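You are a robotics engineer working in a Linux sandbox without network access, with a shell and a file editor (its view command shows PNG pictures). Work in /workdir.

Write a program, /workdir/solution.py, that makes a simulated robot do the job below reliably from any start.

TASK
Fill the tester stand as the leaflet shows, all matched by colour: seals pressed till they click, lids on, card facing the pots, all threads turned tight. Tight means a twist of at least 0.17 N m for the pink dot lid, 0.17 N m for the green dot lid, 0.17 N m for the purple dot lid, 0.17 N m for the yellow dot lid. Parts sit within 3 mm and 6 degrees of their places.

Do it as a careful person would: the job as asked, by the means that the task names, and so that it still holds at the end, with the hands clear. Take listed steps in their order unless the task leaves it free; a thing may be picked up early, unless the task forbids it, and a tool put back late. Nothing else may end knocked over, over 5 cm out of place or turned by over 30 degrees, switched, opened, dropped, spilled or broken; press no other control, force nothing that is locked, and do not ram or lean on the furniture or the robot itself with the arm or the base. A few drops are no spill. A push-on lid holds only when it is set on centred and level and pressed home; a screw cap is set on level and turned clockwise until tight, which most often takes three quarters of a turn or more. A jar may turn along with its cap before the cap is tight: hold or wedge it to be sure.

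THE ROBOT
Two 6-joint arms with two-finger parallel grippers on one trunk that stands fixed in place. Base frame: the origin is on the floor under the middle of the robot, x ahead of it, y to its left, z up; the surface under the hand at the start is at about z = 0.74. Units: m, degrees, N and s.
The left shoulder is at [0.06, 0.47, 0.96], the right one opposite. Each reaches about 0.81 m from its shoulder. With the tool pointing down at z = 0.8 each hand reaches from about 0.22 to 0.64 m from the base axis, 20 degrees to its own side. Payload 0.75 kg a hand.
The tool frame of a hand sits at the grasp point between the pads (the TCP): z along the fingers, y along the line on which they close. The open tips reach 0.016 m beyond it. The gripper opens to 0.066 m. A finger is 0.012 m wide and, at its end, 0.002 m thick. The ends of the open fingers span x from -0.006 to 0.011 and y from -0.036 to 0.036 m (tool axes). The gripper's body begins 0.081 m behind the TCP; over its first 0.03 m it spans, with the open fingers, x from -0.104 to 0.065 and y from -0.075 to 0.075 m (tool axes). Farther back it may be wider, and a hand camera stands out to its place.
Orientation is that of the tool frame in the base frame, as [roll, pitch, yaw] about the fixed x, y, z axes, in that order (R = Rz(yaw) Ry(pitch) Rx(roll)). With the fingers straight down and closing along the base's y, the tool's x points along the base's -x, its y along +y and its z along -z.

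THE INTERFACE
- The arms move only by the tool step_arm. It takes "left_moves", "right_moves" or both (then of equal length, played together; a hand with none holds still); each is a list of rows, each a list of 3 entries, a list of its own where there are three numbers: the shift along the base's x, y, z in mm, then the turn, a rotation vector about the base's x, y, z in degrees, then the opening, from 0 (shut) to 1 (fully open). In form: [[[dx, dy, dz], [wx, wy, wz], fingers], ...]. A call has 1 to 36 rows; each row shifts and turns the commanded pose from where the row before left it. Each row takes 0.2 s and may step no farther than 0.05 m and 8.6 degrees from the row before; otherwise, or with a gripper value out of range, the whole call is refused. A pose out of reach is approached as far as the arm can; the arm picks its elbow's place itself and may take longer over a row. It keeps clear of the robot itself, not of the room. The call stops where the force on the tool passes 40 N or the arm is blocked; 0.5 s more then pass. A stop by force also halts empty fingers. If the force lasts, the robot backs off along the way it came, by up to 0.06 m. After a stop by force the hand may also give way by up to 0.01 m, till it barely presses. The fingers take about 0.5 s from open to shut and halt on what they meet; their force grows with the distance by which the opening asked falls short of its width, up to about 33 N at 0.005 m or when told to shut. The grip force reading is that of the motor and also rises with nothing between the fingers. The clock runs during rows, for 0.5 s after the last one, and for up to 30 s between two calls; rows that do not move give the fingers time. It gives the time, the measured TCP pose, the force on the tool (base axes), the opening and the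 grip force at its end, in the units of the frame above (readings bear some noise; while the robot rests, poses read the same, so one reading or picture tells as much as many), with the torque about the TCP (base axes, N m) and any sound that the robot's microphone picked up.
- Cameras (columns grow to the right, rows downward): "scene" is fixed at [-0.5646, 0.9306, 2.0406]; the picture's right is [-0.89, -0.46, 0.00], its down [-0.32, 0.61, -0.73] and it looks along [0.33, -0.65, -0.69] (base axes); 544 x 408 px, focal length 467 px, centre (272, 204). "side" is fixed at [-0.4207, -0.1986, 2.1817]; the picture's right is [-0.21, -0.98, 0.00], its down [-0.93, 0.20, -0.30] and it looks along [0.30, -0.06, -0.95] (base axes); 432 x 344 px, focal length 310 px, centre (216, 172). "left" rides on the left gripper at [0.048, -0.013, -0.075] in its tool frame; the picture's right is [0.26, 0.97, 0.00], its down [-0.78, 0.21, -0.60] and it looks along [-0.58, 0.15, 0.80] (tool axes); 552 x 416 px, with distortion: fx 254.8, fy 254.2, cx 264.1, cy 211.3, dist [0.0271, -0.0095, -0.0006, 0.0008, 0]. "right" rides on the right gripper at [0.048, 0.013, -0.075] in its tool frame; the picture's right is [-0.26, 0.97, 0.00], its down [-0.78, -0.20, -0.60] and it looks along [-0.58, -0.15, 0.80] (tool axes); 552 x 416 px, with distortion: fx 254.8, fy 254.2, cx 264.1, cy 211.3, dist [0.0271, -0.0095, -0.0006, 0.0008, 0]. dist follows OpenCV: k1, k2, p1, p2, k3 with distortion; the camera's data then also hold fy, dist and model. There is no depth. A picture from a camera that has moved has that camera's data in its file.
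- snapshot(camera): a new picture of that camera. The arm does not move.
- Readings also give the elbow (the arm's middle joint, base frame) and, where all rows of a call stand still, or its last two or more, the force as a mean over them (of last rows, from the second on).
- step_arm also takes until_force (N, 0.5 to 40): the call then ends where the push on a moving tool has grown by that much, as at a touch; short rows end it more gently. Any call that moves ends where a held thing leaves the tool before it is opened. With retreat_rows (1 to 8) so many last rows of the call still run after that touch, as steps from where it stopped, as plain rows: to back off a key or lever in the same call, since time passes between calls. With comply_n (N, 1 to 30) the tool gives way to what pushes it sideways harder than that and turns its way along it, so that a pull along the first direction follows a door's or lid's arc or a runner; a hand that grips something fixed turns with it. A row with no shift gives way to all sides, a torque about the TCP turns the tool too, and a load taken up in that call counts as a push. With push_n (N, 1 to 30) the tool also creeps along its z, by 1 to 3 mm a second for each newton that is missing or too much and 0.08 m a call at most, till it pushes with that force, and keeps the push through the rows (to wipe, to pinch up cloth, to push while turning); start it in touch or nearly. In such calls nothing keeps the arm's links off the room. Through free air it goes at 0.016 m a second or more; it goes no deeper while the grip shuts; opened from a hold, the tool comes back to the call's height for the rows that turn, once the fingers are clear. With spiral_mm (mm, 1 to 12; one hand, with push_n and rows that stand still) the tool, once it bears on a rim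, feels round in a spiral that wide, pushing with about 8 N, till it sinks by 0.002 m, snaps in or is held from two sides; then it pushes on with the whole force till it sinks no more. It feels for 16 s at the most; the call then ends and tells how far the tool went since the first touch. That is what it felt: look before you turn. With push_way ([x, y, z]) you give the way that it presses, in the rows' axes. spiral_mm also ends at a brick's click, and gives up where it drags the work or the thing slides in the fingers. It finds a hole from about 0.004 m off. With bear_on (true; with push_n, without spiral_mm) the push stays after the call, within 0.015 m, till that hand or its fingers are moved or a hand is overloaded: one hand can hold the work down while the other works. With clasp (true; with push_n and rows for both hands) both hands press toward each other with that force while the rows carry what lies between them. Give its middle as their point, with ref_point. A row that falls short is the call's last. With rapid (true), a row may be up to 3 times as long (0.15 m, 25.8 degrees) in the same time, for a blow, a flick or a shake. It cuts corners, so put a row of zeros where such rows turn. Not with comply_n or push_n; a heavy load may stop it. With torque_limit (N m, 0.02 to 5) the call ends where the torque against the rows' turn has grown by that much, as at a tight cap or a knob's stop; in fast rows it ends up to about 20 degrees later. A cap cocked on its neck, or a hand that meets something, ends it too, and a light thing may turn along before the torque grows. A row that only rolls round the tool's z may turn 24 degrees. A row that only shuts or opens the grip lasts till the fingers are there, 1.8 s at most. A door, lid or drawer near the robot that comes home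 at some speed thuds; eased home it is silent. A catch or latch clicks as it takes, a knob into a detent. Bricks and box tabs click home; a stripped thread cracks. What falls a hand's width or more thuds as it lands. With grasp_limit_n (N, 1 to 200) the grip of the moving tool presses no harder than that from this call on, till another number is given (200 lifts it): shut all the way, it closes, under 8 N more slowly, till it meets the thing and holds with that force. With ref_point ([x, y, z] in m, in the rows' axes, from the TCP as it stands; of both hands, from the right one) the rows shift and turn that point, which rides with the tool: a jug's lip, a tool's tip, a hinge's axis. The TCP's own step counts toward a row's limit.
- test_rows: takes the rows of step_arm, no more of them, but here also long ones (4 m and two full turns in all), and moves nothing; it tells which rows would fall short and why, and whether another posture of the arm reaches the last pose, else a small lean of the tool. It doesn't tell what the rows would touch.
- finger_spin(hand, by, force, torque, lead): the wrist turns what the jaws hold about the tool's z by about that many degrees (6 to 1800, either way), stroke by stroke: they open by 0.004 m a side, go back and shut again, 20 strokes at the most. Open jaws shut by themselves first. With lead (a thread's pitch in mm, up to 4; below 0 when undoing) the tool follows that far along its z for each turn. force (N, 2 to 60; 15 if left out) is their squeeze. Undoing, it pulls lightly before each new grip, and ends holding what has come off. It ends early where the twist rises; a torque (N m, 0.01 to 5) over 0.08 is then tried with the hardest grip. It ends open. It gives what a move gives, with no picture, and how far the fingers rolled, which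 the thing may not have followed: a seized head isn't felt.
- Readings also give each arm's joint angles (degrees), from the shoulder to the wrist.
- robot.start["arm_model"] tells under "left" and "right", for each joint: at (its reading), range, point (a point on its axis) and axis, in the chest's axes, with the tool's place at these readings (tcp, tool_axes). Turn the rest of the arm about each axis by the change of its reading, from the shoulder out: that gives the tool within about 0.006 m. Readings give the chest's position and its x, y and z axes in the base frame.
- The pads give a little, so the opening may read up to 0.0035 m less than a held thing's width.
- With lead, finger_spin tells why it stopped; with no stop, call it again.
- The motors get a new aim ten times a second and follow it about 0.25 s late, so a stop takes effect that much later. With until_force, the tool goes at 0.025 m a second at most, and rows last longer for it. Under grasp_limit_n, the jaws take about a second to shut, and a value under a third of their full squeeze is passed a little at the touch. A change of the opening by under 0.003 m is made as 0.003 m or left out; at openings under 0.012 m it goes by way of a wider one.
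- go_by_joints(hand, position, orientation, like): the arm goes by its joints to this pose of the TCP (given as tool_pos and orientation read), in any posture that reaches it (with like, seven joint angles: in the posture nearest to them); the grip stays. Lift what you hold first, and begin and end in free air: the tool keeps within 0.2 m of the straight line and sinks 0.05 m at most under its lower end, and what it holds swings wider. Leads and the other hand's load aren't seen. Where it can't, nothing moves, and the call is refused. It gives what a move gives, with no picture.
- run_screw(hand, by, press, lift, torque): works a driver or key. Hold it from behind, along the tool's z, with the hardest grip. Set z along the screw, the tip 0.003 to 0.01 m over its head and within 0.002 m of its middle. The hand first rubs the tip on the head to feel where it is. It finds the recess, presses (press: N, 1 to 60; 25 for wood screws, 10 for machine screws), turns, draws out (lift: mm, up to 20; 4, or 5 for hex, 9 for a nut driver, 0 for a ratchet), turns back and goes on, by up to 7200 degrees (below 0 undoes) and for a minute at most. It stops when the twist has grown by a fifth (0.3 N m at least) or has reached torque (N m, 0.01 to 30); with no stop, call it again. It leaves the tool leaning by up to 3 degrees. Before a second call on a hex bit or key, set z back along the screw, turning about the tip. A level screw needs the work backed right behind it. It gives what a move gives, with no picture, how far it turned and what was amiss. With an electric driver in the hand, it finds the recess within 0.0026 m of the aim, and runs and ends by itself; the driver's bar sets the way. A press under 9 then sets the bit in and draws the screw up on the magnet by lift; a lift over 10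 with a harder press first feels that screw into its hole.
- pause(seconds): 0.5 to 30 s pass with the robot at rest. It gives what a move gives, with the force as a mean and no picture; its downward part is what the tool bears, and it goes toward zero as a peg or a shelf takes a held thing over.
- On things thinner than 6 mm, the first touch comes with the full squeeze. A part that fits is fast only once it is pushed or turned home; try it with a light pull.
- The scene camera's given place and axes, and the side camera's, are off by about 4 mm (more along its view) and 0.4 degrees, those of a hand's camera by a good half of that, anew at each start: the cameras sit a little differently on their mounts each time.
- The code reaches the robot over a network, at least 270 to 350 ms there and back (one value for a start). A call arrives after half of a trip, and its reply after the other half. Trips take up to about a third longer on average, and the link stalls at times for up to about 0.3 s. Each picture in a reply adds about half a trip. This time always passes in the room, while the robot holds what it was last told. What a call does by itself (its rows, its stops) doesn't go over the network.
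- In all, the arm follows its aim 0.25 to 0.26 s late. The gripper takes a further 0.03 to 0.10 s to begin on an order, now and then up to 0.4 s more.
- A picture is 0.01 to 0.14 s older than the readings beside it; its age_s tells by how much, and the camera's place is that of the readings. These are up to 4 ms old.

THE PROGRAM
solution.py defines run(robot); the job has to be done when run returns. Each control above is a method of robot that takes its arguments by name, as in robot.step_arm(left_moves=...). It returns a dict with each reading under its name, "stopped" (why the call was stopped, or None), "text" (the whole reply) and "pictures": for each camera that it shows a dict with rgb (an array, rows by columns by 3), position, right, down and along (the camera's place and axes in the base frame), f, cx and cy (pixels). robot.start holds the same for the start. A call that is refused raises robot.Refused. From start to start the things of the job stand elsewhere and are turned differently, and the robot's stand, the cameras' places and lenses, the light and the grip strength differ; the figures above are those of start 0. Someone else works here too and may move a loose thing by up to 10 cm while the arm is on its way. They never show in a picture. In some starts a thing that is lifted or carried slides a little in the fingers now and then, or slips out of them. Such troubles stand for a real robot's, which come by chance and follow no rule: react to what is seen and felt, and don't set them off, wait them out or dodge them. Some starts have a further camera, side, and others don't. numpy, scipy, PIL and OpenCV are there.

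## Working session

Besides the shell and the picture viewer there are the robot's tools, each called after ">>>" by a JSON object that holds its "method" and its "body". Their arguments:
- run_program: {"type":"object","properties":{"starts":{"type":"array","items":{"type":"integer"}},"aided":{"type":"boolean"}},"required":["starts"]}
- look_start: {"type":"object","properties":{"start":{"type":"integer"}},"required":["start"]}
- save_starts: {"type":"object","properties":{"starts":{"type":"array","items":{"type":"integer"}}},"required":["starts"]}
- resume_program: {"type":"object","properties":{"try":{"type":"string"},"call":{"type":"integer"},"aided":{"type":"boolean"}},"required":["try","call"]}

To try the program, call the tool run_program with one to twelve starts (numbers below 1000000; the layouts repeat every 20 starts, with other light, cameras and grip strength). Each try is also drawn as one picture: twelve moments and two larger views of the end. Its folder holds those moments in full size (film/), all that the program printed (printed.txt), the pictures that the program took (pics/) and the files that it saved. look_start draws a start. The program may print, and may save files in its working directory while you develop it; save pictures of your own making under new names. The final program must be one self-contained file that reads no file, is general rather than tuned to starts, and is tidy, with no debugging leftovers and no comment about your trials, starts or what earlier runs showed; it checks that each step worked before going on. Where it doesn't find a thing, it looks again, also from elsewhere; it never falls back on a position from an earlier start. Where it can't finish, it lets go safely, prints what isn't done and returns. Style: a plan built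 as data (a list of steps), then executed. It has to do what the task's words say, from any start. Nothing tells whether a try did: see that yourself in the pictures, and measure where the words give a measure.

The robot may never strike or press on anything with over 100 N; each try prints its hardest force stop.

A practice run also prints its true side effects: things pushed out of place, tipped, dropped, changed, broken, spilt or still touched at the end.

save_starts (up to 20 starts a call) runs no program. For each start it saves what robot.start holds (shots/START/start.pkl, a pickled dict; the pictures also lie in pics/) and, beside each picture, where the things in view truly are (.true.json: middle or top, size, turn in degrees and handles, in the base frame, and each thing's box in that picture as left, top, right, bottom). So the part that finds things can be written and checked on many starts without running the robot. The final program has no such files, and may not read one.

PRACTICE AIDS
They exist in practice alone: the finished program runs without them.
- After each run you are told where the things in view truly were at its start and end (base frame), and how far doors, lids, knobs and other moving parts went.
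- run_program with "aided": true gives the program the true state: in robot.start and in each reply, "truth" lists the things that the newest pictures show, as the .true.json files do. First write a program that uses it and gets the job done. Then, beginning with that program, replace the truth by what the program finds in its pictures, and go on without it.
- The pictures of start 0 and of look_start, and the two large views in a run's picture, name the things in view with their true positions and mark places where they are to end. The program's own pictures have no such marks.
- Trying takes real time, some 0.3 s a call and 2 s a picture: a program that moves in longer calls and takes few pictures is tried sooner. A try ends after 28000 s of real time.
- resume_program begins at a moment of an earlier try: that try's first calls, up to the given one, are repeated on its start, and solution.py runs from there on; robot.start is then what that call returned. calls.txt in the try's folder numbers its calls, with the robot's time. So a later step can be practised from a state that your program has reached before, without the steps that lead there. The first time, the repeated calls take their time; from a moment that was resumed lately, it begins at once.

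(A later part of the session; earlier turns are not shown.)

>>> {"method": "run_program", "body": {"starts": [140,141,142,143,144,146,148,149,152,154,156,157], "aided": true}}

```text
start 140: the program ran to its end; ended at 413 s after 246 calls; force stops 3, the hardest at 42 N; side effects: none; picture: runs/040_start140/film.png
truly, at the start (base frame, m): tester stand middle [0.49, 0.049, 0.754], turned -119.0 degrees; pink pot middle [0.438, 0.367, 0.765], turned -90.0 degrees; green pot middle [0.354, 0.367, 0.765], turned -90.0 degrees; purple pot middle [0.461, 0.28, 0.765], turned -78.0 degrees; yellow pot middle [0.354, 0.283, 0.765], turned -90.0 degrees; header card middle [0.511, 0.325, 0.794], turned -90.0 degrees; pink seal middle [0.535, -0.212, 0.752], turned 87.0 degrees; pink dot lid middle [0.393, -0.289, 0.756], turned 87.0 degrees; green seal middle [0.329, -0.201, 0.752], turned 87.0 degrees; green dot lid middle [0.531, -0.295, 0.756], turned 87.0 degrees; purple seal middle [0.466, -0.208, 0.752], turned 87.0 degrees; purple dot lid middle [0.324, -0.285, 0.756], turned 87.0 degrees; yellow seal middle [0.398, -0.205, 0.752], turned 87.0 degrees; yellow dot lid middle [0.462, -0.292, 0.756], turned 87.0 degrees; lid tray middle [0.43, -0.248, 0.745], turned -93.0 degrees; pot tray middle [0.422, 0.325, 0.75], turned -90.0 degrees
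truly, at the end (base frame, m): tester stand middle [0.292, 0.029, 0.754], turned -88.0 degrees; pink pot middle [0.438, 0.367, 0.765], turned -90.0 degrees; green pot middle [0.283, 0.065, 0.773], turned -40.0 degrees; purple pot middle [0.461, 0.28, 0.765], turned -78.0 degrees; yellow pot middle [0.354, 0.283, 0.765], turned -90.0 degrees; header card middle [0.511, 0.325, 0.794], turned -90.0 degrees; pink seal middle [0.535, -0.212, 0.752], turned 87.0 degrees; pink dot lid middle [0.393, -0.289, 0.756], turned 87.0 degrees; green seal middle [0.283, 0.065, 0.796], turned 75.0 degrees; green dot lid middle [0.283, 0.065, 0.796], turned -79.0 degrees; purple seal middle [0.466, -0.208, 0.752], turned 87.0 degrees; purple dot lid middle [0.324, -0.285, 0.756], turned 87.0 degrees; yellow seal middle [0.398, -0.205, 0.752], turned 87.0 degrees; yellow dot lid middle [0.462, -0.292, 0.756], turned 87.0 degrees; pot tray middle [0.422, 0.325, 0.75], turned -90.0 degrees; lid tray middle [0.43, -0.248, 0.745], turned -93.0 degrees
truly, parts that move: microwave door turns from 0 (shut) to 100 (open) degrees: 0 at the start, 0 to 0 on the way, 0 at the end
246 grp[1,0,0] t0 grs[1,0,36] t0 grl[1,0,32] t0 cac[-288,182,-8] t3

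start 141: the program ran to its end; ended at 145 s after 83 calls; force stops 0; side effects: none; picture: runs/040_start141/film.png
truly, at the start (base frame, m): tester stand middle [0.526, 0.052, 0.754], turned 74.0 degrees; pink pot middle [0.438, 0.367, 0.765], turned -90.0 degrees; green pot middle [0.354, 0.367, 0.765], turned -90.0 degrees; purple pot middle [0.438, 0.283, 0.765], turned -90.0 degrees; yellow pot middle [0.354, 0.283, 0.765], turned -90.0 degrees; header card middle [0.511, 0.325, 0.794], turned -90.0 degrees; pink seal middle [0.538, -0.196, 0.752], turned 95.0 degrees; pink dot lid middle [0.407, -0.29, 0.756], turned 95.0 degrees; green seal middle [0.332, -0.212, 0.752], turned 95.0 degrees; green dot lid middle [0.545, -0.279, 0.756], turned 95.0 degrees; purple seal middle [0.469, -0.201, 0.752], turned 95.0 degrees; purple dot lid middle [0.339, -0.296, 0.756], turned 95.0 degrees; yellow seal middle [0.401, -0.207, 0.752], turned 95.0 degrees; yellow dot lid middle [0.476, -0.285, 0.756], turned 95.0 degrees; lid tray middle [0.438, -0.246, 0.745], turned -85.0 degrees; pot tray middle [0.422, 0.325, 0.75], turned -90.0 degrees
truly, at the end (base frame, m): tester stand middle [0.292, 0.004, 0.754], turned -83.0 degrees; pink pot middle [0.438, 0.367, 0.765], turned -90.0 degrees; green pot middle [0.247, 0.032, 0.781], turned -89.0 degrees; purple pot middle [0.438, 0.283, 0.765], turned -90.0 degrees; yellow pot middle [0.354, 0.283, 0.765], turned -90.0 degrees; header card middle [0.511, 0.325, 0.794], turned -90.0 degrees; pink seal middle [0.538, -0.196, 0.752], turned 95.0 degrees; pink dot lid middle [0.407, -0.29, 0.756], turned 95.0 degrees; green seal middle [0.332, -0.212, 0.752], turned 95.0 degrees; green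 dot lid middle [0.545, -0.279, 0.756], turned 95.0 degrees; purple seal middle [0.469, -0.201, 0.752], turned 95.0 degrees; purple dot lid middle [0.339, -0.296, 0.756], turned 95.0 degrees; yellow seal middle [0.401, -0.207, 0.752], turned 95.0 degrees; yellow dot lid middle [0.476, -0.285, 0.756], turned 95.0 degrees; lid tray middle [0.438, -0.246, 0.745], turned -85.0 degrees; pot tray middle [0.422, 0.325, 0.75], turned -90.0 degrees
truly, parts that move: microwave door turns from 0 (shut) to 100 (open) degrees: 0 at the start, 0 to 0 on the way, 0 at the end
solution.py:1468: RuntimeWarning: invalid value encountered in arccos
  R=pose()[1]; say('  grasp',t.name,h.hand,'hand tilt %d tau %d'%(np.degrees(np.arccos(-R[2,2])),np.degrees(np.arccos(np.clip(-R[:,2]@t.R[:,2],-1,1)))),pose_(t)); _grasp(j,h,t,pose,**k)
                                           ~~~~~~~~~~~~~~~~~~~~~^~~~~~~~~~~~~~~~~~~~~~~~~~~~~~~~~~~~~~~~~~~~~~~~~~~~~~~~~~~~~~~~~~~~~~~~~~~~~~~~~~~~~~~
ValueError: cannot convert float NaN to integer

83 grp[4,-34,8] t0 cac[-292,209,-8] t3

start 142: the program ran to its end; ended at 391 s after 238 calls; force stops 1, the hardest at 40 N; side effects: none; picture: runs/040_start142/film.png
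truly, at the start (base frame, m): tester stand middle [0.453, -0.019, 0.754], turned -17.0 degrees; pink pot middle [0.44, 0.351, 0.765], turned -87.0 degrees; green pot middle [0.356, 0.346, 0.765], turned -87.0 degrees; purple pot middle [0.445, 0.267, 0.765], turned -87.0 degrees; yellow pot middle [0.361, 0.262, 0.765], turned -87.0 degrees; header card middle [0.515, 0.313, 0.794], turned -87.0 degrees; pink seal middle [0.535, -0.188, 0.752], turned 90.0 degrees; pink dot lid middle [0.397, -0.272, 0.756], turned 90.0 degrees; green seal middle [0.328, -0.188, 0.752], turned 90.0 degrees; green dot lid middle [0.535, -0.272, 0.756], turned 90.0 degrees; purple seal middle [0.466, -0.188, 0.752], turned 90.0 degrees; purple dot lid middle [0.328, -0.272, 0.756], turned 90.0 degrees; yellow seal middle [0.397, -0.188, 0.752], turned 90.0 degrees; yellow dot lid middle [0.466, -0.272, 0.756], turned 90.0 degrees; lid tray middle [0.432, -0.23, 0.745], turned -90.0 degrees; pot tray middle [0.426, 0.308, 0.75], turned -87.0 degrees
truly, at the end (base frame, m): tester stand middle [0.294, 0.038, 0.754], turned -88.0 degrees; pink pot middle [0.44, 0.351, 0.765], turned -87.0 degrees; green pot middle [0.286, 0.074, 0.773], turned 19.0 degrees; purple pot middle [0.445, 0.267, 0.765], turned -87.0 degrees; yellow pot middle [0.361, 0.262, 0.765], turned -87.0 degrees; header card middle [0.515, 0.313, 0.794], turned -87.0 degrees; pink seal middle [0.536, -0.188, 0.752], turned 90.0 degrees; pink dot lid middle [0.398, -0.272, 0.756], turned 90.0 degrees; green seal middle [0.286, 0.074, 0.796], turned 134.0 degrees; green dot lid middle [0.286, 0.074, 0.796], turned -1.0 degrees; purple seal middle [0.467, -0.188, 0.752], turned 90.0 degrees; purple dot lid middle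 [0.329, -0.272, 0.756], turned 90.0 degrees; yellow seal middle [0.398, -0.188, 0.752], turned 90.0 degrees; yellow dot lid middle [0.467, -0.272, 0.756], turned 90.0 degrees; pot tray middle [0.426, 0.308, 0.75], turned -87.0 degrees; lid tray middle [0.432, -0.23, 0.745], turned -90.0 degrees
truly, parts that move: microwave door turns from 0 (shut) to 100 (open) degrees: 0 at the start, 0 to 0 on the way, 0 at the end
238 grp[1,1,0] t0 grs[1,1,36] t0 grl[1,1,32] t0 cac[-267,183,-8] t3

start 143: the program ran to its end; ended at 460 s after 283 calls; force stops 0; side effects: mint pot lid on the floor; picture: runs/040_start143/film.png
truly, at the start (base frame, m): tester stand middle [0.5, 0.052, 0.754], turned -99.0 degrees; pink pot middle [0.438, 0.367, 0.765], turned -90.0 degrees; green pot middle [0.354, 0.367, 0.765], turned -90.0 degrees; purple pot middle [0.438, 0.283, 0.765], turned -90.0 degrees; yellow pot middle [0.354, 0.283, 0.765], turned -90.0 degrees; header card middle [0.511, 0.325, 0.794], turned -90.0 degrees; pink seal middle [0.539, -0.198, 0.752], turned 87.0 degrees; pink dot lid middle [0.396, -0.275, 0.756], turned 87.0 degrees; green seal middle [0.332, -0.187, 0.752], turned 87.0 degrees; green dot lid middle [0.534, -0.282, 0.756], turned 87.0 degrees; purple seal middle [0.47, -0.194, 0.752], turned 87.0 degrees; purple dot lid middle [0.328, -0.271, 0.756], turned 87.0 degrees; yellow seal middle [0.393, -0.165, 0.753], turned 69.0 degrees; yellow dot lid middle [0.465, -0.278, 0.756], turned 87.0 degrees; lid tray middle [0.433, -0.235, 0.745], turned -93.0 degrees; pot tray middle [0.422, 0.325, 0.75], turned -90.0 degrees
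truly, at the end (base frame, m): tester stand middle [0.289, 0.022, 0.754], turned -88.0 degrees; pink pot middle [0.438, 0.367, 0.765], turned -90.0 degrees; green pot middle [0.28, 0.059, 0.773], turned -24.0 degrees; purple pot middle [0.438, 0.283, 0.765], turned -90.0 degrees; yellow pot middle [0.354, 0.283, 0.765], turned -90.0 degrees; header card middle [0.511, 0.325, 0.794], turned -90.0 degrees; pink seal middle [0.539, -0.198, 0.752], turned 87.0 degrees; pink dot lid middle [0.397, -0.275, 0.756], turned 87.0 degrees; green seal middle [0.28, 0.059, 0.796], turned 37.0 degrees; green dot lid middle [0.397, 0.606, 0.025], turned -73.0 degrees; purple seal middle [0.47, -0.194, 0.752], turned 87.0 degrees; purple dot lid middle [0.328, -0.271, 0.756], turned 87.0 degrees; yellow seal middle [0.393, -0.165, 0.753], turned 69.0 degrees; yellow dot lid middle [0.465, -0.278, 0.756], turned 87.0 degrees; pot tray middle [0.422, 0.325, 0.75], turned -90.0 degrees; lid tray middle [0.433, -0.235, 0.745], turned -93.0 degrees
truly, parts that move: microwave door turns from 0 (shut) to 100 (open) degrees: 0 at the start, 0 to 0 on the way, 0 at the end
NOT DONE ('set_on', 'lid', 'green')
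283 grp[0,0,0] t0 grs[0,0,36] t0 cac[-295,185,-8] t3

start 144: the program ran to its end; ended at 613 s after 378 calls; force stops 0; side effects: none; picture: runs/040_start144/film.png
truly, at the start (base frame, m): tester stand middle [0.47, -0.002, 0.754], turned -64.0 degrees; pink pot middle [0.402, 0.304, 0.765], turned 64.0 degrees; green pot middle [0.304, 0.317, 0.765], turned -90.0 degrees; purple pot middle [0.388, 0.233, 0.765], turned -90.0 degrees; yellow pot middle [0.296, 0.225, 0.765], turned -122.0 degrees; header card middle [0.461, 0.275, 0.794], turned -90.0 degrees; pink seal middle [0.486, -0.238, 0.752], turned 90.0 degrees; pink dot lid middle [0.348, -0.322, 0.756], turned 90.0 degrees; green seal middle [0.279, -0.238, 0.752], turned 90.0 degrees; green dot lid middle [0.486, -0.322, 0.756], turned 90.0 degrees; purple seal middle [0.417, -0.238, 0.752], turned 90.0 degrees; purple dot lid middle [0.279, -0.322, 0.756], turned 90.0 degrees; yellow seal middle [0.348, -0.238, 0.752], turned 90.0 degrees; yellow dot lid middle [0.417, -0.322, 0.756], turned 90.0 degrees; lid tray middle [0.382, -0.28, 0.745], turned -90.0 degrees; pot tray middle [0.372, 0.275, 0.75], turned -90.0 degrees
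truly, at the end (base frame, m): tester stand middle [0.288, -0.006, 0.754], turned -92.0 degrees; pink pot middle [0.402, 0.304, 0.765], turned 64.0 degrees; green pot middle [0.282, 0.032, 0.773], turned -77.0 degrees; purple pot middle [0.388, 0.233, 0.765], turned -90.0 degrees; yellow pot middle [0.296, 0.225, 0.765], turned -122.0 degrees; header card middle [0.461, 0.275, 0.794], turned -90.0 degrees; pink seal middle [0.486, -0.238, 0.752], turned 90.0 degrees; pink dot lid middle [0.348, -0.322, 0.756], turned 90.0 degrees; green seal middle [0.282, 0.032, 0.796], turned 39.0 degrees; green dot lid middle [0.278, -0.042, 0.777], turned -118.0 degrees; purple seal middle [0.417, -0.238, 0.752], turned 90.0 degrees; purple dot lid middle [0.279, -0.322, 0.756], turned 90.0 degrees; yellow seal middle [0.348, -0.238, 0.752], turned 90.0 degrees; yellow dot lid middle [0.417, -0.322, 0.756], turned 90.0 degrees; pot tray middle [0.372, 0.275, 0.75], turned -90.0 degrees; lid tray middle [0.382, -0.28, 0.745], turned -90.0 degrees
NOT DONE ('set_on', 'lid', 'green')
378 grp[-1,0,0] t0 grs[-1,0,36] t0 cac[-287,116,-8] t3

start 146: the program ran to its end; ended at 555 s after 357 calls; force stops 0; side effects: none; picture: runs/040_start146/film.png
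truly, at the start (base frame, m): tester stand middle [0.446, 0.054, 0.754], turned -180.0 degrees; pink pot middle [0.438, 0.367, 0.765], turned -90.0 degrees; green pot middle [0.354, 0.367, 0.765], turned -90.0 degrees; purple pot middle [0.438, 0.283, 0.765], turned -90.0 degrees; yellow pot middle [0.354, 0.283, 0.765], turned -90.0 degrees; header card middle [0.511, 0.325, 0.794], turned -90.0 degrees; pink seal middle [0.525, -0.161, 0.752], turned 107.0 degrees; pink dot lid middle [0.418, -0.282, 0.756], turned 107.0 degrees; green seal middle [0.327, -0.222, 0.752], turned 107.0 degrees; green dot lid middle [0.55, -0.241, 0.756], turned 107.0 degrees; purple seal middle [0.459, -0.181, 0.752], turned 107.0 degrees; purple dot lid middle [0.352, -0.302, 0.756], turned 107.0 degrees; yellow seal middle [0.393, -0.202, 0.752], turned 107.0 degrees; yellow dot lid middle [0.484, -0.261, 0.756], turned 107.0 degrees; lid tray middle [0.438, -0.232, 0.745], turned -73.0 degrees; pot tray middle [0.422, 0.325, 0.75], turned -90.0 degrees
truly, at the end (base frame, m): tester stand middle [0.291, -0.001, 0.754], turned -91.0 degrees; pink pot middle [0.438, 0.367, 0.765], turned -90.0 degrees; green pot middle [0.285, 0.036, 0.773], turned -75.0 degrees; purple pot middle [0.438, 0.283, 0.765], turned -90.0 degrees; yellow pot middle [0.354, 0.283, 0.765], turned -90.0 degrees; header card middle [0.511, 0.325, 0.794], turned -90.0 degrees; pink seal middle [0.526, -0.164, 0.752], turned 108.0 degrees; pink dot lid middle [0.421, -0.287, 0.756], turned 108.0 degrees; green seal middle [0.285, 0.036, 0.796], turned 61.0 degrees; green dot lid middle [0.287, 0.111, 0.777], turned -49.0 degrees; purple seal middle [0.46, -0.185, 0.752], turned 108.0 degrees; purple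 dot lid middle [0.355, -0.308, 0.756], turned 108.0 degrees; yellow seal middle [0.395, -0.207, 0.752], turned 108.0 degrees; yellow dot lid middle [0.486, -0.265, 0.756], turned 108.0 degrees; pot tray middle [0.422, 0.325, 0.75], turned -90.0 degrees; lid tray middle [0.441, -0.236, 0.745], turned -72.0 degrees
truly, parts that move: microwave door turns from 0 (shut) to 100 (open) degrees: 0 at the start, 0 to 0 on the way, 0 at the end
NOT DONE ('set_on', 'lid', 'green')
357 grp[0,1,0] t0 grs[0,1,36] t0 cac[-330,167,-8] t3

start 148: the program ran to its end; ended at 227 s after 134 calls; force stops 0; side effects: none; picture: runs/040_start148/film.png
truly, at the start (base frame, m): tester stand middle [0.457, 0.049, 0.754], turned 102.0 degrees; pink pot middle [0.438, 0.367, 0.765], turned -90.0 degrees; green pot middle [0.354, 0.367, 0.765], turned -90.0 degrees; purple pot middle [0.425, 0.278, 0.765], turned 154.0 degrees; yellow pot middle [0.354, 0.283, 0.765], turned -90.0 degrees; header card middle [0.511, 0.325, 0.794], turned -90.0 degrees; pink seal middle [0.535, -0.188, 0.752], turned 90.0 degrees; pink dot lid middle [0.397, -0.272, 0.756], turned 90.0 degrees; green seal middle [0.328, -0.188, 0.752], turned 90.0 degrees; green dot lid middle [0.535, -0.272, 0.756], turned 90.0 degrees; purple seal middle [0.466, -0.188, 0.752], turned 90.0 degrees; purple dot lid middle [0.328, -0.272, 0.756], turned 90.0 degrees; yellow seal middle [0.397, -0.188, 0.752], turned 90.0 degrees; yellow dot lid middle [0.466, -0.272, 0.756], turned 90.0 degrees; lid tray middle [0.432, -0.23, 0.745], turned -90.0 degrees; pot tray middle [0.422, 0.325, 0.75], turned -90.0 degrees
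truly, at the end (base frame, m): tester stand middle [0.289, 0.029, 0.754], turned -87.0 degrees; pink pot middle [0.438, 0.367, 0.765], turned -90.0 degrees; green pot middle [0.245, 0.051, 0.784], turned -4.0 degrees; purple pot middle [0.425, 0.278, 0.765], turned 154.0 degrees; yellow pot middle [0.354, 0.283, 0.765], turned -90.0 degrees; header card middle [0.511, 0.325, 0.794], turned -90.0 degrees; pink seal middle [0.535, -0.188, 0.752], turned 90.0 degrees; pink dot lid middle [0.397, -0.272, 0.756], turned 90.0 degrees; green seal middle [0.328, -0.188, 0.752], turned 90.0 degrees; green dot lid middle [0.535, -0.272, 0.756], turned 90.0 degrees; purple seal middle [0.466, -0.188, 0.752], turned 90.0 degrees; purple dot lid middle [0.328, -0.272, 0.756], turned 90.0 degrees; yellow seal middle [0.397, -0.188, 0.752], turned 90.0 degrees; yellow dot lid middle [0.466, -0.272, 0.756], turned 90.0 degrees; pot tray middle [0.422, 0.325, 0.75], turned -90.0 degrees; lid tray middle [0.432, -0.23, 0.745], turned -90.0 degrees
truly, parts that move: microwave door turns from 0 (shut) to 100 (open) degrees: 0 at the start, 0 to 0 on the way, 0 at the end
NOT DONE ('set_on', 'pot', 'green')
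134 grp[13,-35,11] t92 cac[-284,190,-8] t3

start 149: the program ran to its end; ended at 439 s after 265 calls; force stops 0; side effects: none; picture: runs/040_start149/film.png
truly, at the start (base frame, m): tester stand middle [0.54, -0.005, 0.754], turned -89.0 degrees; pink pot middle [0.501, 0.324, 0.765], turned 75.0 degrees; green pot middle [0.404, 0.317, 0.765], turned -90.0 degrees; purple pot middle [0.499, 0.243, 0.765], turned -40.0 degrees; yellow pot middle [0.404, 0.233, 0.765], turned -90.0 degrees; header card middle [0.561, 0.275, 0.794], turned -90.0 degrees; pink seal middle [0.583, -0.241, 0.752], turned 90.0 degrees; pink dot lid middle [0.445, -0.325, 0.756], turned 90.0 degrees; green seal middle [0.376, -0.242, 0.752], turned 90.0 degrees; green dot lid middle [0.583, -0.325, 0.756], turned 90.0 degrees; purple seal middle [0.514, -0.241, 0.752], turned 90.0 degrees; purple dot lid middle [0.376, -0.326, 0.756], turned 90.0 degrees; yellow seal middle [0.443, -0.221, 0.752], turned -149.0 degrees; yellow dot lid middle [0.514, -0.325, 0.756], turned 90.0 degrees; pot tray middle [0.472, 0.275, 0.75], turned -90.0 degrees; lid tray middle [0.479, -0.283, 0.745], turned -90.0 degrees
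truly, at the end (base frame, m): tester stand middle [0.346, 0.004, 0.754], turned -88.0 degrees; pink pot middle [0.501, 0.324, 0.765], turned 75.0 degrees; green pot middle [0.338, 0.04, 0.773], turned -27.0 degrees; purple pot middle [0.499, 0.243, 0.765], turned -40.0 degrees; yellow pot middle [0.404, 0.233, 0.765], turned -90.0 degrees; header card middle [0.561, 0.275, 0.794], turned -90.0 degrees; pink seal middle [0.583, -0.241, 0.752], turned 90.0 degrees; pink dot lid middle [0.445, -0.325, 0.756], turned 90.0 degrees; green seal middle [0.338, 0.04, 0.796], turned 58.0 degrees; green dot lid middle [0.338, 0.04, 0.796], turned -63.0 degrees; purple seal middle [0.514, -0.241, 0.752], turned 90.0 degrees; purple dot lid middle [0.376, -0.326, 0.756], turned 90.0 degrees; yellow seal middle [0.443, -0.221, 0.752], turned -149.0 degrees; yellow dot lid middle [0.514, -0.325, 0.756], turned 90.0 degrees; lid tray middle [0.479, -0.283, 0.745], turned -90.0 degrees; pot tray middle [0.472, 0.275, 0.75], turned -90.0 degrees
truly, parts that move: microwave door turns from 0 (shut) to 100 (open) degrees: 0 at the start, 0 to 0 on the way, 0 at the end
265 grp[1,1,0] t0 grs[1,1,36] t0 grl[1,1,32] t0 cac[-263,177,-8] t3

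start 152: the program ran to its end; ended at 231 s after 146 calls; force stops 2, the hardest at 40 N; side effects: none; picture: runs/040_start152/film.png
truly, at the start (base frame, m): tester stand middle [0.557, -0.021, 0.754], turned -90.0 degrees; pink pot middle [0.536, 0.307, 0.765], turned -91.0 degrees; green pot middle [0.452, 0.308, 0.765], turned -91.0 degrees; purple pot middle [0.553, 0.225, 0.765], turned 133.0 degrees; yellow pot middle [0.45, 0.224, 0.765], turned -91.0 degrees; header card middle [0.608, 0.263, 0.794], turned -91.0 degrees; pink seal middle [0.638, -0.265, 0.752], turned 86.0 degrees; pink dot lid middle [0.494, -0.338, 0.756], turned 86.0 degrees; green seal middle [0.431, -0.249, 0.752], turned 86.0 degrees; green dot lid middle [0.631, -0.349, 0.756], turned 86.0 degrees; purple seal middle [0.569, -0.26, 0.752], turned 86.0 degrees; purple dot lid middle [0.425, -0.333, 0.756], turned 86.0 degrees; yellow seal middle [0.5, -0.255, 0.752], turned 86.0 degrees; yellow dot lid middle [0.563, -0.344, 0.756], turned 86.0 degrees; lid tray middle [0.531, -0.299, 0.745], turned -94.0 degrees; pot tray middle [0.519, 0.265, 0.75], turned -91.0 degrees
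truly, at the end (base frame, m): tester stand middle [0.396, 0.01, 0.754], turned -89.0 degrees; pink pot middle [0.536, 0.307, 0.765], turned -91.0 degrees; green pot middle [0.386, 0.048, 0.773], turned -74.0 degrees; purple pot middle [0.553, 0.225, 0.765], turned 133.0 degrees; yellow pot middle [0.45, 0.224, 0.765], turned -91.0 degrees; header card middle [0.608, 0.263, 0.794], turned -91.0 degrees; pink seal middle [0.638, -0.265, 0.752], turned 86.0 degrees; pink dot lid middle [0.494, -0.338, 0.756], turned 86.0 degrees; green seal middle [0.387, 0.049, 0.8], turned 127.0 degrees; green dot lid middle [0.631, -0.349, 0.756], turned 86.0 degrees; purple seal middle [0.569, -0.26, 0.752], turned 86.0 degrees; purple dot lid middle [0.425, -0.333, 0.756], turned 86.0 degrees; yellow seal middle [0.5, -0.255, 0.752], turned 86.0 degrees; yellow dot lid middle [0.563, -0.344, 0.756], turned 86.0 degrees; pot tray middle [0.519, 0.265, 0.75], turned -91.0 degrees; lid tray middle [0.531, -0.299, 0.745], turned -94.0 degrees
truly, parts that move: microwave door turns from 0 (shut) to 100 (open) degrees: 0 at the start, 0 to 0 on the way, 0 at the end
solution.py:1468: RuntimeWarning: invalid value encountered in arccos
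  R=pose()[1]; say('  grasp',t.name,h.hand,'hand tilt %d tau %d'%(np.degrees(np.arccos(-R[2,2])),np.degrees(np.arccos(np.clip(-R[:,2]@t.R[:,2],-1,1)))),pose_(t)); _grasp(j,h,t,pose,**k)
                                           ~~~~~~~~~~~~~~~~~~~~~^~~~~~~~~~~~~~~~~~~~~~~~~~~~~~~~~~~~~~~~~~~~~~~~~~~~~~~~~~~~~~~~~~~~~~~~~~~~~~~~~~~~~~~
ValueError: cannot convert float NaN to integer

146 grp[-1,-2,0] t0 grs[-2,-1,40] t10 cac[-249,169,-8] t3

start 154: the program ran to its end; ended at 326 s after 206 calls; force stops 0; side effects: none; picture: runs/040_start154/film.png
truly, at the start (base frame, m): tester stand middle [0.52, -0.049, 0.754], turned -9.0 degrees; pink pot middle [0.488, 0.345, 0.765], turned -91.0 degrees; green pot middle [0.404, 0.347, 0.765], turned -91.0 degrees; purple pot middle [0.486, 0.261, 0.765], turned -91.0 degrees; yellow pot middle [0.402, 0.263, 0.765], turned -91.0 degrees; header card middle [0.56, 0.301, 0.794], turned -91.0 degrees; pink seal middle [0.584, -0.198, 0.752], turned 90.0 degrees; pink dot lid middle [0.447, -0.282, 0.756], turned 90.0 degrees; green seal middle [0.377, -0.199, 0.752], turned 90.0 degrees; green dot lid middle [0.585, -0.282, 0.756], turned 90.0 degrees; purple seal middle [0.515, -0.198, 0.752], turned 90.0 degrees; purple dot lid middle [0.378, -0.283, 0.756], turned 90.0 degrees; yellow seal middle [0.457, -0.205, 0.752], turned 7.0 degrees; yellow dot lid middle [0.516, -0.282, 0.756], turned 90.0 degrees; pot tray middle [0.471, 0.303, 0.75], turned -91.0 degrees; lid tray middle [0.481, -0.24, 0.745], turned -90.0 degrees
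truly, at the end (base frame, m): tester stand middle [0.335, 0.026, 0.754], turned -91.0 degrees; pink pot middle [0.488, 0.345, 0.765], turned -91.0 degrees; green pot middle [0.405, 0.351, 0.765], turned -102.0 degrees; purple pot middle [0.486, 0.261, 0.765], turned -91.0 degrees; yellow pot middle [0.402, 0.263, 0.765], turned -91.0 degrees; header card middle [0.561, 0.301, 0.794], turned -91.0 degrees; pink seal middle [0.584, -0.198, 0.752], turned 90.0 degrees; pink dot lid middle [0.447, -0.282, 0.756], turned 90.0 degrees; green seal middle [0.377, -0.199, 0.752], turned 90.0 degrees; green dot lid middle [0.585, -0.282, 0.756], turned 90.0 degrees; purple seal middle [0.515, -0.198, 0.752], turned 90.0 degrees; purple dot lid middle [0.378, -0.283, 0.756], turned 90.0 degrees; yellow seal middle [0.457, -0.205, 0.752], turned 7.0 degrees; yellow dot lid middle [0.516, -0.282, 0.756], turned 90.0 degrees; pot tray middle [0.471, 0.303, 0.75], turned -91.0 degrees; microwave door middle [0.056, -0.686, 1.04], turned to 0.0 degrees (shut 0.0, open 100.0)
truly, parts that move: microwave door turns from 0 (shut) to 100 (open) degrees: 0 at the start, 0 to 0 on the way, 0 at the end
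NOT DONE ('set_on', 'pot', 'green')
206 cac[-279,174,-8] t3

start 156: the program ran to its end; ended at 381 s after 230 calls; force stops 0; side effects: none; picture: runs/040_start156/film.png
truly, at the start (base frame, m): tester stand middle [0.47, 0.044, 0.754], turned -93.0 degrees; pink pot middle [0.46, 0.365, 0.765], turned 166.0 degrees; green pot middle [0.354, 0.367, 0.765], turned -90.0 degrees; purple pot middle [0.438, 0.283, 0.765], turned -90.0 degrees; yellow pot middle [0.354, 0.283, 0.765], turned -90.0 degrees; header card middle [0.511, 0.325, 0.794], turned -90.0 degrees; pink seal middle [0.535, -0.188, 0.752], turned 90.0 degrees; pink dot lid middle [0.398, -0.272, 0.756], turned 90.0 degrees; green seal middle [0.328, -0.188, 0.752], turned 90.0 degrees; green dot lid middle [0.535, -0.272, 0.756], turned 90.0 degrees; purple seal middle [0.473, -0.182, 0.752], turned 99.0 degrees; purple dot lid middle [0.329, -0.272, 0.756], turned 90.0 degrees; yellow seal middle [0.397, -0.188, 0.752], turned 90.0 degrees; yellow dot lid middle [0.467, -0.272, 0.756], turned 90.0 degrees; lid tray middle [0.432, -0.23, 0.745], turned -90.0 degrees; pot tray middle [0.422, 0.325, 0.75], turned -90.0 degrees
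truly, at the end (base frame, m): tester stand middle [0.302, 0.043, 0.754], turned -84.0 degrees; pink pot middle [0.46, 0.365, 0.765], turned 166.0 degrees; green pot middle [0.29, 0.08, 0.773], turned -67.0 degrees; purple pot middle [0.438, 0.283, 0.765], turned -90.0 degrees; yellow pot middle [0.354, 0.283, 0.765], turned -90.0 degrees; header card middle [0.511, 0.325, 0.794], turned -90.0 degrees; pink seal middle [0.535, -0.188, 0.752], turned 90.0 degrees; pink dot lid middle [0.397, -0.272, 0.756], turned 90.0 degrees; green seal middle [0.29, 0.08, 0.796], turned 47.0 degrees; green dot lid middle [0.277, 0.0, 0.772], turned -152.0 degrees; purple seal middle [0.473, -0.182, 0.752], turned 99.0 degrees; purple dot lid middle [0.328, -0.272, 0.756], turned 90.0 degrees; yellow seal middle [0.397, -0.188, 0.752], turned 90.0 degrees; yellow dot lid middle [0.466, -0.272, 0.756], turned 90.0 degrees; pot tray middle [0.422, 0.325, 0.75], turned -90.0 degrees; lid tray middle [0.432, -0.23, 0.745], turned -90.0 degrees
truly, parts that move: microwave door turns from 0 (shut) to 100 (open) degrees: 0 at the start, 0 to 0 on the way, 0 at the end
NOT DONE ('set_on', 'lid', 'green')
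230 grp[-1,-1,0] t0 grs[-1,-1,36] t0 grl[77,-22,8] t180 cac[-259,190,-8] t3

start 157: the program ran to its end; ended at 315 s after 188 calls; force stops 0; side effects: mint pot lid on the floor; picture: runs/040_start157/film.png
truly, at the start (base frame, m): tester stand middle [0.602, 0.046, 0.754], turned -89.0 degrees; pink pot middle [0.537, 0.352, 0.765], turned -91.0 degrees; green pot middle [0.453, 0.354, 0.765], turned -91.0 degrees; purple pot middle [0.557, 0.264, 0.765], turned -136.0 degrees; yellow pot middle [0.452, 0.27, 0.765], turned -91.0 degrees; header card middle [0.61, 0.309, 0.794], turned -91.0 degrees; pink seal middle [0.637, -0.182, 0.752], turned 87.0 degrees; pink dot lid middle [0.495, -0.26, 0.756], turned 87.0 degrees; green seal middle [0.43, -0.173, 0.752], turned 87.0 degrees; green dot lid middle [0.633, -0.266, 0.756], turned 87.0 degrees; purple seal middle [0.568, -0.179, 0.752], turned 87.0 degrees; purple dot lid middle [0.426, -0.257, 0.756], turned 87.0 degrees; yellow seal middle [0.499, -0.176, 0.752], turned 87.0 degrees; yellow dot lid middle [0.564, -0.263, 0.756], turned 87.0 degrees; lid tray middle [0.531, -0.22, 0.745], turned -93.0 degrees; pot tray middle [0.521, 0.31, 0.75], turned -91.0 degrees
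truly, at the end (base frame, m): tester stand middle [0.389, 0.053, 0.754], turned -90.0 degrees; pink pot middle [0.537, 0.352, 0.765], turned -91.0 degrees; green pot middle [0.381, 0.091, 0.773], turned -74.0 degrees; purple pot middle [0.557, 0.264, 0.765], turned -136.0 degrees; yellow pot middle [0.452, 0.27, 0.765], turned -91.0 degrees; header card middle [0.61, 0.309, 0.794], turned -91.0 degrees; pink seal middle [0.637, -0.182, 0.752], turned 87.0 degrees; pink dot lid middle [0.495, -0.26, 0.756], turned 87.0 degrees; green seal middle [0.381, 0.091, 0.796], turned 100.0 degrees; green dot lid middle [0.316, 0.034, 0.012], turned -180.0 degrees; purple seal middle [0.568, -0.179, 0.752], turned 87.0 degrees; purple dot lid middle [0.426, -0.257, 0.756], turned 87.0 degrees; yellow seal middle [0.499, -0.176, 0.752], turned 87.0 degrees; yellow dot lid middle [0.564, -0.263, 0.756], turned 87.0 degrees; microwave door middle [0.106, -0.686, 1.04], turned to 0.0 degrees (shut 0.0, open 100.0); pot tray middle [0.521, 0.31, 0.75], turned -91.0 degrees
truly, parts that move: microwave door turns from 0 (shut) to 100 (open) degrees: 0 at the start, 0 to 0 on the way, 0 at the end
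NOT DONE ('set_on', 'lid', 'green')
188 grp[-1,-1,0] t0 grs[-1,-1,36] t0 grl[56,-66,-752] t180 cac[-256,174,-8] t3
```

```bash
cd /workdir/w; for s in 140 141 142 143 144 146 148 149 152 154 156 157; do echo "== $s"; grep "DROP\|TROUBLE\|  sits\|=====.*set_on" ../runs/040_start$s/trace.txt | grep -v "injected" | sed 's/=====.*set_on/>/; s/TROUBLE the/T/; s/ [0-9]*s\]/]/' | cut -c1-90 | head -22 | tr '\n' ';'; echo; done
```

```text
== 140
[43] > pot green;[59] DROP green pot 0 2 est c[282.3,60.6,792.9] t0 true c[283.0,66.0,773.0] t0;[61] > pot green;[72]   sits True;[72] > seal green;[92] DROP green seal 1 2 est c[278.1,74.1,814.1] t0 true c[283.0,68.0,797.0] t0;[96]   sits True;[111] > lid green;[131] DROP green lid 0 2 est c[278.2,72.7,821.0] t0 true c[283.0,67.0,800.0] t0;[133] > lid green;[146]   sits True;
== 141
[46] > pot green;[61] DROP green pot 0 3 est c[275.6,39.9,824.1] t1 true c[247.0,32.0,781.0] t0;[65]   sits False;[69]   sits False;[69] T green pot does not sit right;[71] > pot green;[81] T stand is not where it was;[83] > pot green;
== 142
[35] T stand is not where it was;[70] > pot green;[85] DROP green pot 1 3 est c[293.9,69.0,824.7] t0 true c[286.0,74.0,773.0] t0;[87] > pot green;[100]   sits True;[100] > seal green;[119] DROP green seal 0 1 est c[284.6,67.7,813.6] t1 true c[285.0,75.0,798.0] t0;[123]   sits True;[137] > lid green;[156] DROP green lid 0 1 est c[283.0,72.6,830.0] t0 true c[284.0,75.0,800.0] t0;[160]   sits True;
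== 143
[47] > pot green;[62] DROP green pot 1 3 est c[289.1,65.7,824.1] t0 true c[266.0,58.0,783.0] t47;[66]   sits True;[66] > seal green;[87] DROP green seal 0 2 est c[280.1,54.9,814.5] t0 true c[280.0,59.0,798.0] t0;[91]   sits True;[106] > lid green;[125] DROP green lid 0 1 est c[277.3,55.4,825.2] t0 true c[384.0,548.0,25.0] t90;[129]   sits False;[133]   sits False;[133] T green lid does not sit right;[135] > lid green;[142] T fingers closed on the wrong width;[145] > lid green;[181] T green lid is nowhere to be seen;[183] > lid green;[209] T green lid is not where it was;[211] > lid green;[244] T green lid is nowhere to be seen;[246] > lid green;[280] T green lid is nowhere to be seen;
== 144
[40] > pot green;[58] DROP green pot 0 3 est c[289.4,30.8,826.4] t0 true c[280.0,31.0,773.0] t0;[60] > pot green;[87] T green pot does not go down;[88] > pot green;[119] T green pot does not go down;[120] > pot green;[140]   sits True;[140] > seal green;[160] DROP green seal 1 2 est c[273.5,39.3,813.7] t0 true c[282.0,32.0,798.0] t0;[164]   sits True;[179] > lid green;[198] DROP green lid 0 1 est c[275.5,38.6,826.4] t0 true c[276.0,-44.0,777.0] t90;[202]   sits False;[205]   sits False;[205] T green lid does not sit right;[207] > lid green;[214] T fingers closed on the wrong width;[217] > lid green;[255] T green lid is nowhere to be seen;[257] > lid green;[295] T green lid is nowhere to be seen;
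== 146
[44] > pot green;[59] DROP green pot 0 3 est c[285.3,32.6,825.5] t0 true c[285.0,30.0,773.0] t0;[61] > pot green;[88] T green pot does not go down;[89] > pot green;[112] T green pot does not go down;[113] > pot green;[146] T green pot does not go down;[147] > pot green;[160]   sits True;[160] > seal green;[179] DROP green seal 0 1 est c[297.4,24.5,818.4] t0 true c[288.0,36.0,800.0] t27;[183]   sits True;[200] > lid green;[222] DROP green lid 1 2 est c[290.5,26.8,820.3] t0 true c[314.0,40.0,788.0] t63;[226]   sits False;[230]   sits False;[230] T green lid does not sit right;[232] > lid green;[241] T fingers closed on the wrong width;[244] > lid green;[273] T green lid is not where it was;
== 148
[48] > pot green;[63] DROP green pot 0 3 est c[283.2,67.5,824.9] t0 true c[245.0,51.0,784.0] t92;[67]   sits False;[71]   sits False;[71] T green pot does not sit right;[73] > pot green;[83] T stand is not where it was;[85] > pot green;[95] T stand is not where it was;[97] > pot green;[107] T stand is not where it was;[109] > pot green;[119] T stand is not where it was;[121] > pot green;[131] T stand is not where it was;
== 149
[43] > pot green;[59] DROP green pot 0 2 est c[338.2,41.0,793.0] t0 true c[338.0,39.0,773.0] t0;[61] > pot green;[72]   sits True;[72] > seal green;[91] DROP green seal 0 1 est c[338.3,45.8,820.5] t0 true c[338.0,40.0,800.0] t9;[95]   sits True;[112] > lid green;[132] DROP green lid 1 2 est c[336.0,47.2,819.0] t0 true c[342.0,35.0,802.0] t22;[134] > lid green;[159] T green lid does not go down;[160] > lid green;[189]   sits True;
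== 152
[58] > pot green;[74] DROP green pot 0 2 est c[384.5,41.1,792.2] t0 true c[388.0,47.0,774.0] t2;[76] > pot green;[87]   sits True;[87] > seal green;[107] DROP green seal 1 2 est c[386.9,51.9,815.1] t0 true c[388.0,50.0,800.0] t24;[111]   sits True;[143] T green seal did not click;[146] > seal green;
== 154
[59] > pot green;[75] DROP green pot 1 2 est c[331.1,59.3,792.8] t0 true c[332.0,60.0,773.0] t0;[77] > pot green;[100] T green pot does not go down;[101] > pot green;[124] T green pot does not go down;[125] > pot green;[148] T green pot does not go down;[149] > pot green;[172] T green pot does not go down;[173] > pot green;[198] T green pot does not go down;
== 156
[50] T stand is not where it was;[56] T stand is not where it was;[74] > pot green;[89] DROP green pot 1 3 est c[294.7,67.8,828.1] t0 true c[292.0,80.0,778.0] t15;[91] > pot green;[107]   sits True;[107] > seal green;[126] DROP green seal 0 1 est c[282.4,78.0,822.6] t1 true c[287.0,79.0,800.0] t11;[130]   sits True;[157] > lid green;[176] DROP green lid 0 1 est c[286.1,72.2,822.2] t1 true c[277.0,0.0,772.0] t180;[180]   sits False;[184]   sits False;[184] T green lid does not sit right;[186] > lid green;[195] T stand is not where it was;[197] > lid green;[203] T stand is not where it was;[205] > lid green;[211] T stand is not where it was;[213] > lid green;[219] T stand is not where it was;
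== 157
[47] > pot green;[63] DROP green pot 0 2 est c[380.9,84.6,792.1] t0 true c[382.0,89.0,773.0] t0;[65] > pot green;[76]   sits True;[76] > seal green;[96] DROP green seal 0 2 est c[379.2,90.9,814.6] t0 true c[382.0,90.0,797.0] t0;[100]   sits True;[115] > lid green;[134] DROP green lid 1 2 est c[369.4,86.3,827.4] t1 true c[316.0,34.0,12.0] t180;[138]   sits False;[142]   sits False;[142] T green lid does not sit right;[144] > lid green;[153] T stand is not where it was;[155] > lid green;[161] T stand is not where it was;[163] > lid green;[169] T stand is not where it was;[171] > lid green;[177] T stand is not where it was;[179] > lid green;[185] T stand is not where it was;
```

```bash
cd /workdir/w && awk '/DROP/{f=1} f' ../runs/040_start148/trace.txt | cut -c1-170 | head -32; echo; awk '/DROP/{f=1} f' ../runs/040_start154/trace.txt | cut -c1-170 | head -40
```

```text
[63 111s] DROP green pot 0 3 est c[283.2,67.5,824.9] t0 true c[245.0,51.0,784.0] t92
[65 114s]   z 0.7993
[67 116s]   l see stand [0.46, 0.46] NO
[67 116s]   sits False
[71 122s]   l see stand [0.32, 0.12, 0.07, 0.13, 0.15] NO
[71 122s]   sits False
[71 122s] TROUBLE the green pot does not sit right
[73 128s]   z 0.8848
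[73 128s] ===== 2 set_on pot green
[73 128s]   grasp green pot left hand tilt 0 tau 0 est c[281.0,64.8,773.3] t0 true c[245.0,51.0,784.0] t92
[73 128s] approach left stand
[76 131s]   l see stand [0.14, 0.03, 0.12, 0.03] NO
[76 131s] find stand left
[79 136s]   l see stand [0.5, 0.5, 0.12] NO
[81 139s]   l see stand [0.38, 0.12] NO
[83 143s]   l see stand [0.83] d[3.9,4.5,-0.7] tilt0.4 err[4.1,3.4,-0.7] yaw-0.8
[83 143s] TROUBLE the stand is not where it was
[85 146s]   z 1.0006
[85 146s] ===== 2 set_on pot green
[85 146s]   grasp green pot left hand tilt 0 tau 0 est c[286.1,68.5,773.3] t0 true c[245.0,51.0,784.0] t92
[85 146s] approach left stand
[88 151s]   l see stand [0.14, 0.15, 0.08] NO
[88 151s] find stand left
[91 156s]   l see stand [0.48, 0.48, 0.14] NO
[93 159s]   l see stand [0.36, 0.16] NO
[95 162s]   l see stand [0.89] d[-0.6,1.4,-0.7] tilt0.4 err[5.3,4.2,-0.7] yaw-0.7
[95 162s] TROUBLE the stand is not where it was
[97 166s]   z 1.0008
[97 166s] ===== 2 set_on pot green
[97 166s]   grasp green pot left hand tilt 0 tau 0 est c[287.0,69.5,773.3] t0 true c[245.0,51.0,784.0] t92
[97 166s] approach left stand
[100 170s]   l see stand [0.14, 0.08, 0.17, 0.07] NO

[75 124s] DROP green pot 1 2 est c[331.1,59.3,792.8] t0 true c[332.0,60.0,773.0] t0
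[75 124s] TROUBLE the left hand was stopped: injected drop
[77 127s] ===== 2 set_on pot green
[79 128s]   l see stand [0.94] d[-2.0,2.4,0.0] tilt0.1 err[-0.6,-0.9,0.0] yaw1.6
[79 128s]   l see green pot [0.56, 0.15, 0.72] d[0.8,-0.1,-2.3] tilt5.3 err[0.2,-1.4,9.5]
[79 128s]   held [1.4,0.1,36.8] w 0.0418
[82 132s]   l see stand [0.96] d[0.4,-0.3,0.2] tilt0.3 err[-0.3,-1.2,0.2] yaw1.7
[82 132s]   l see green pot [0.69] d[0.3,0.0,-0.4] tilt0.4 err[-0.3,-1.4,8.8]
[82 132s]   held [1.0,0.1,37.3] w 0.0418
[86 140s]   feel_in 8.8
[89 142s]   l see stand [0.99] d[-0.4,-0.2,0.0] tilt0.1 err[-0.9,-1.6,0.0] yaw1.7
[89 142s]   l see green pot [0.77] d[1.2,0.2,0.6] tilt2.6 err[-0.8,-1.8,9.5]
[89 142s]   held [-0.1,0.3,36.5] w 0.0418
[93 151s]   feel_in 9.2
[96 153s]   l see stand [0.99] d[0.1,-0.1,-0.1] tilt0.0 err[-0.7,-1.6,-0.1] yaw1.7
[96 153s]   l see green pot [0.77] d[0.2,0.0,-0.2] tilt0.7 err[-0.8,-2.0,9.3]
[96 153s]   held [-0.4,0.3,36.7] w 0.0418
[100 162s]   feel_in 9.5
[100 162s] TROUBLE the green pot does not go down
[101 163s] ===== 2 set_on pot green
[103 164s]   l see stand [1.0] d[-0.6,0.8,-0.0] tilt0.0 err[-0.3,-1.8,-0.0] yaw1.8
[103 164s]   l see green pot [0.78] d[0.3,0.0,0.1] tilt0.5 err[-0.6,-0.9,9.6]
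[103 164s]   held [-0.6,0.4,36.5] w 0.0418
[106 168s]   l see stand [0.99] d[-0.2,-0.2,0.4] tilt0.1 err[-0.5,-2.0,0.4] yaw1.9
[106 168s]   l see green pot [0.77] d[0.0,0.0,0.0] tilt0.1 err[-1.3,-1.7,9.2]
[106 168s]   held [-0.6,0.4,36.4] w 0.0418
[110 176s]   feel_in 9.9
[113 179s]   l see stand [0.99] d[0.3,0.0,0.7] tilt0.1 err[-0.3,-2.0,0.7] yaw1.9
[113 179s]   l see green pot [0.78] d[-0.1,0.1,0.0] tilt0.2 err[-0.2,-1.6,9.4]
[113 179s]   held [-0.6,0.4,36.4] w 0.0418
[117 187s]   feel_in 8.9
[120 190s]   l see stand [0.98] d[0.0,-0.2,-0.9] tilt0.1 err[-0.2,-2.1,-0.9] yaw1.9
[120 190s]   l see green pot [0.77] d[0.1,0.0,-0.1] tilt0.3 err[-0.6,-2.2,9.2]
[120 190s]   held [-0.7,0.4,36.5] w 0.0418
[124 198s]   feel_in 10.2
[124 198s] TROUBLE the green pot does not go down
[125 200s] ===== 2 set_on pot green
[127 201s]   l see stand [0.99] d[-0.5,0.8,-0.0] tilt0.1 err[-0.8,-1.3,-0.0] yaw1.7
[127 201s]   l see green pot [0.76] d[-0.0,-0.0,0.0] tilt0.2 err[-1.1,-1.3,9.5]
[127 201s]   held [-0.7,0.4,36.5] w 0.0418
```

```bash
cd /workdir/w && awk '/DROP green lid/{f=1} f' ../runs/040_start157/trace.txt | cut -c1-170 | head -24; echo; awk '/DROP/{f=1} f' ../runs/040_start144/trace.txt | cut -c1-170 | head -30; echo;  awk '/DROP green seal/{f=1} f' ../runs/040_start152/trace.txt | cut -c1-170 | head -30
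```

```text
[134 216s] DROP green lid 1 2 est c[369.4,86.3,827.4] t1 true c[316.0,34.0,12.0] t180
[136 219s]   z 0.8271
[138 221s]   r see stand [0.56, 0.56] d[-0.3,0.4,0.1] tilt0.9 err[-3.4,2.9,0.1] yaw-0.2
[138 221s]   r see green lid [0.85] d[-8.9,-9.5,6.9] tilt4.2 err[54.8,50.9,795.2]
[138 221s]   sits False
[142 226s]   r see stand [0.76] d[2.7,4.4,4.2] tilt1.3 err[0.6,8.8,4.2] yaw-0.2
[142 226s]   r see green lid [0.42, 0.43, 0.47] d[0.6,-1.8,0.4] tilt0.5 err[56.6,49.5,795.6]
[142 226s]   sits False
[142 226s] TROUBLE the green lid does not sit right
[144 230s]   z 0.9258
[144 230s] ===== 5 set_on lid green
[144 230s]   grasp green lid left hand tilt 0 tau 0 est c[372.6,83.4,807.6] t0 true c[316.0,34.0,12.0] t180
[144 230s] find stand left
[147 236s]   l see stand [0.66, 0.67, 0.67, 0.67, 0.03] d[-4.3,-6.0,-1.6] tilt0.6 err[-5.2,-1.2,-1.6] yaw0.7
[147 236s] approach left stand
[150 242s]   l see stand [0.52, 0.52, 0.14] NO
[150 242s] find stand left
[153 247s]   l see stand [0.69, 0.69, 0.69, 0.69, 0.08] d[1.6,-1.5,0.7] tilt0.3 err[-0.8,-3.1,0.7] yaw0.6
[153 247s] TROUBLE the stand is not where it was
[155 253s]   z 1.0098
[155 253s] ===== 5 set_on lid green
[155 253s]   grasp green lid left hand tilt 0 tau 0 est c[373.4,76.3,807.6] t0 true c[316.0,34.0,12.0] t180
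[155 253s] approach left stand
[158 257s]   l see stand [0.49, 0.49, 0.09] NO

[58 101s] DROP green pot 0 3 est c[289.4,30.8,826.4] t0 true c[280.0,31.0,773.0] t0
[58 101s] TROUBLE the left hand was stopped: injected drop
[60 104s] ===== 2 set_on pot green
[62 105s]   l see stand [0.95] d[-1.9,2.3,0.2] tilt0.1 err[1.2,0.7,0.2] yaw-1.0
[62 105s]   l see green pot [0.19, 0.11, 0.24, 0.25, 0.18, 0.68] d[-0.1,-0.4,-9.3] tilt5.9 err[2.6,1.3,9.7]
[62 105s]   held [1.1,-0.2,43.2] w 0.0415
[65 109s]   l see stand [0.99] d[0.3,0.3,-0.4] tilt0.1 err[1.2,0.8,-0.4] yaw-1.0
[65 109s]   l see green pot [0.65] d[0.3,0.0,-1.0] tilt0.5 err[2.0,1.2,8.7]
[65 109s]   held [0.6,-0.2,44.1] w 0.0415
[69 118s]   feel_in 7.3
[72 121s]   l see stand [0.96] d[0.2,-0.0,-0.2] tilt0.0 err[1.6,0.8,-0.2] yaw-1.2
[72 121s]   l see green pot [0.77] d[2.2,0.2,1.4] tilt3.6 err[2.8,1.3,9.6]
[72 121s]   held [-1.3,0.1,42.4] w 0.0415
[74 122s]   l see stand [0.98] d[0.6,-0.8,0.0] tilt0.2 err[2.2,0.0,0.0] yaw-0.9
[74 122s]   l see green pot [0.78] d[0.3,-0.0,0.1] tilt3.7 err[2.9,0.4,9.6]
[74 122s]   held [-1.6,0.1,42.2] w 0.0415
[78 131s]   feel_in 8.3
[81 134s]   l see stand [0.98] d[-1.0,0.8,-0.2] tilt0.3 err[1.0,1.0,-0.2] yaw-1.1
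[81 134s]   l see green pot [0.75] d[0.2,0.1,1.1] tilt0.8 err[1.9,1.6,10.0]
[81 134s]   held [-1.5,0.2,41.1] w 0.0413
[83 136s]   l see stand [1.0] d[0.0,0.0,0.1] tilt0.0 err[1.3,0.9,0.1] yaw-1.1
[83 136s]   l see green pot [0.78] d[0.0,0.0,0.1] tilt0.4 err[1.4,1.1,9.5]
[83 136s]   held [-1.5,0.2,41.0] w 0.0413
[87 144s]   feel_in 8.5
[87 144s] TROUBLE the green pot does not go down
[88 146s] ===== 2 set_on pot green
[90 148s]   l see stand [0.99] d[0.3,-0.1,0.3] tilt0.1 err[1.6,1.7,0.3] yaw-1.0
[90 148s]   l see green pot [0.76] d[-0.0,-0.0,0.9] tilt0.1 err[1.1,1.1,10.1]
[90 148s]   held [-1.3,0.1,40.2] w 0.041
[93 151s]   l see stand [0.98] d[0.3,-0.2,0.3] tilt0.1 err[1.7,1.5,0.3] yaw-1.1

[107 172s] DROP green seal 1 2 est c[386.9,51.9,815.1] t0 true c[388.0,50.0,800.0] t24
[109 175s]   z 0.8256
[111 177s]   r see stand [0.91] d[0.4,-1.1,-1.8] tilt0.3 err[-1.3,3.2,-1.8] yaw0.7
[111 177s]   sits True
[111 177s] ===== 4 press_seal green
[111 177s] find stand left
[116 186s]   l see stand [0.99] d[-5.8,-8.8,-0.4] tilt0.9 err[-6.6,-5.1,-0.4] yaw0.6
[116 186s] approach left stand
[119 190s]   l see stand [0.92] d[-0.5,-0.8,1.2] tilt0.4 err[-2.8,-6.2,1.2] yaw0.8
[119 190s]   q [-52.  43.  65.  -1.  70. -53.] left lean[ 1.   2.3 -0. ] roll0.0 rise0.0
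[122 196s]   settled off [0.6,0.7,1.8]
[123 197s]   contact 3.3
[127 204s]   >> stopped in row 3 (left hand): the force on the tool passed its limit at 40 N (the readings are from after the stop); the commanded pose is now the measure
[130 207s]   snaps False
[130 207s] approach left stand
[132 210s]   l see stand [0.87] d[-0.1,0.5,-0.5] tilt0.0 err[-3.5,-5.6,-0.5] yaw0.7
[132 210s]   q [-52.  42.  65.  -1.  70. -54.] left lean[ 1.   2.3 -0. ] roll0.0 rise0.5
[135 216s]   settled off [0.0,0.3,1.9]
[136 217s]   contact 2.9
[140 223s]   >> stopped in row 3 (left hand): the force on the tool passed its limit at 40 N (the readings are from after the stop); the commanded pose is now the measure
[143 227s]   snaps False
[143 227s] TROUBLE the green seal did not click
[145 230s]   z 0.8519
[146 231s] ===== 3 set_on seal green
[146 231s] Traceback (most recent call last):
  File "solution.py", line 1540, in run
    try: getattr(job,step[0])(*step[1:]); k+=1
         ~~~~~~~~~~~~~~~~~~~~^^^^^^^^^^^
  File "solution.py", line 1165, in set_on
    hand = self.holder(thing) or self.pick_up(thing)
```

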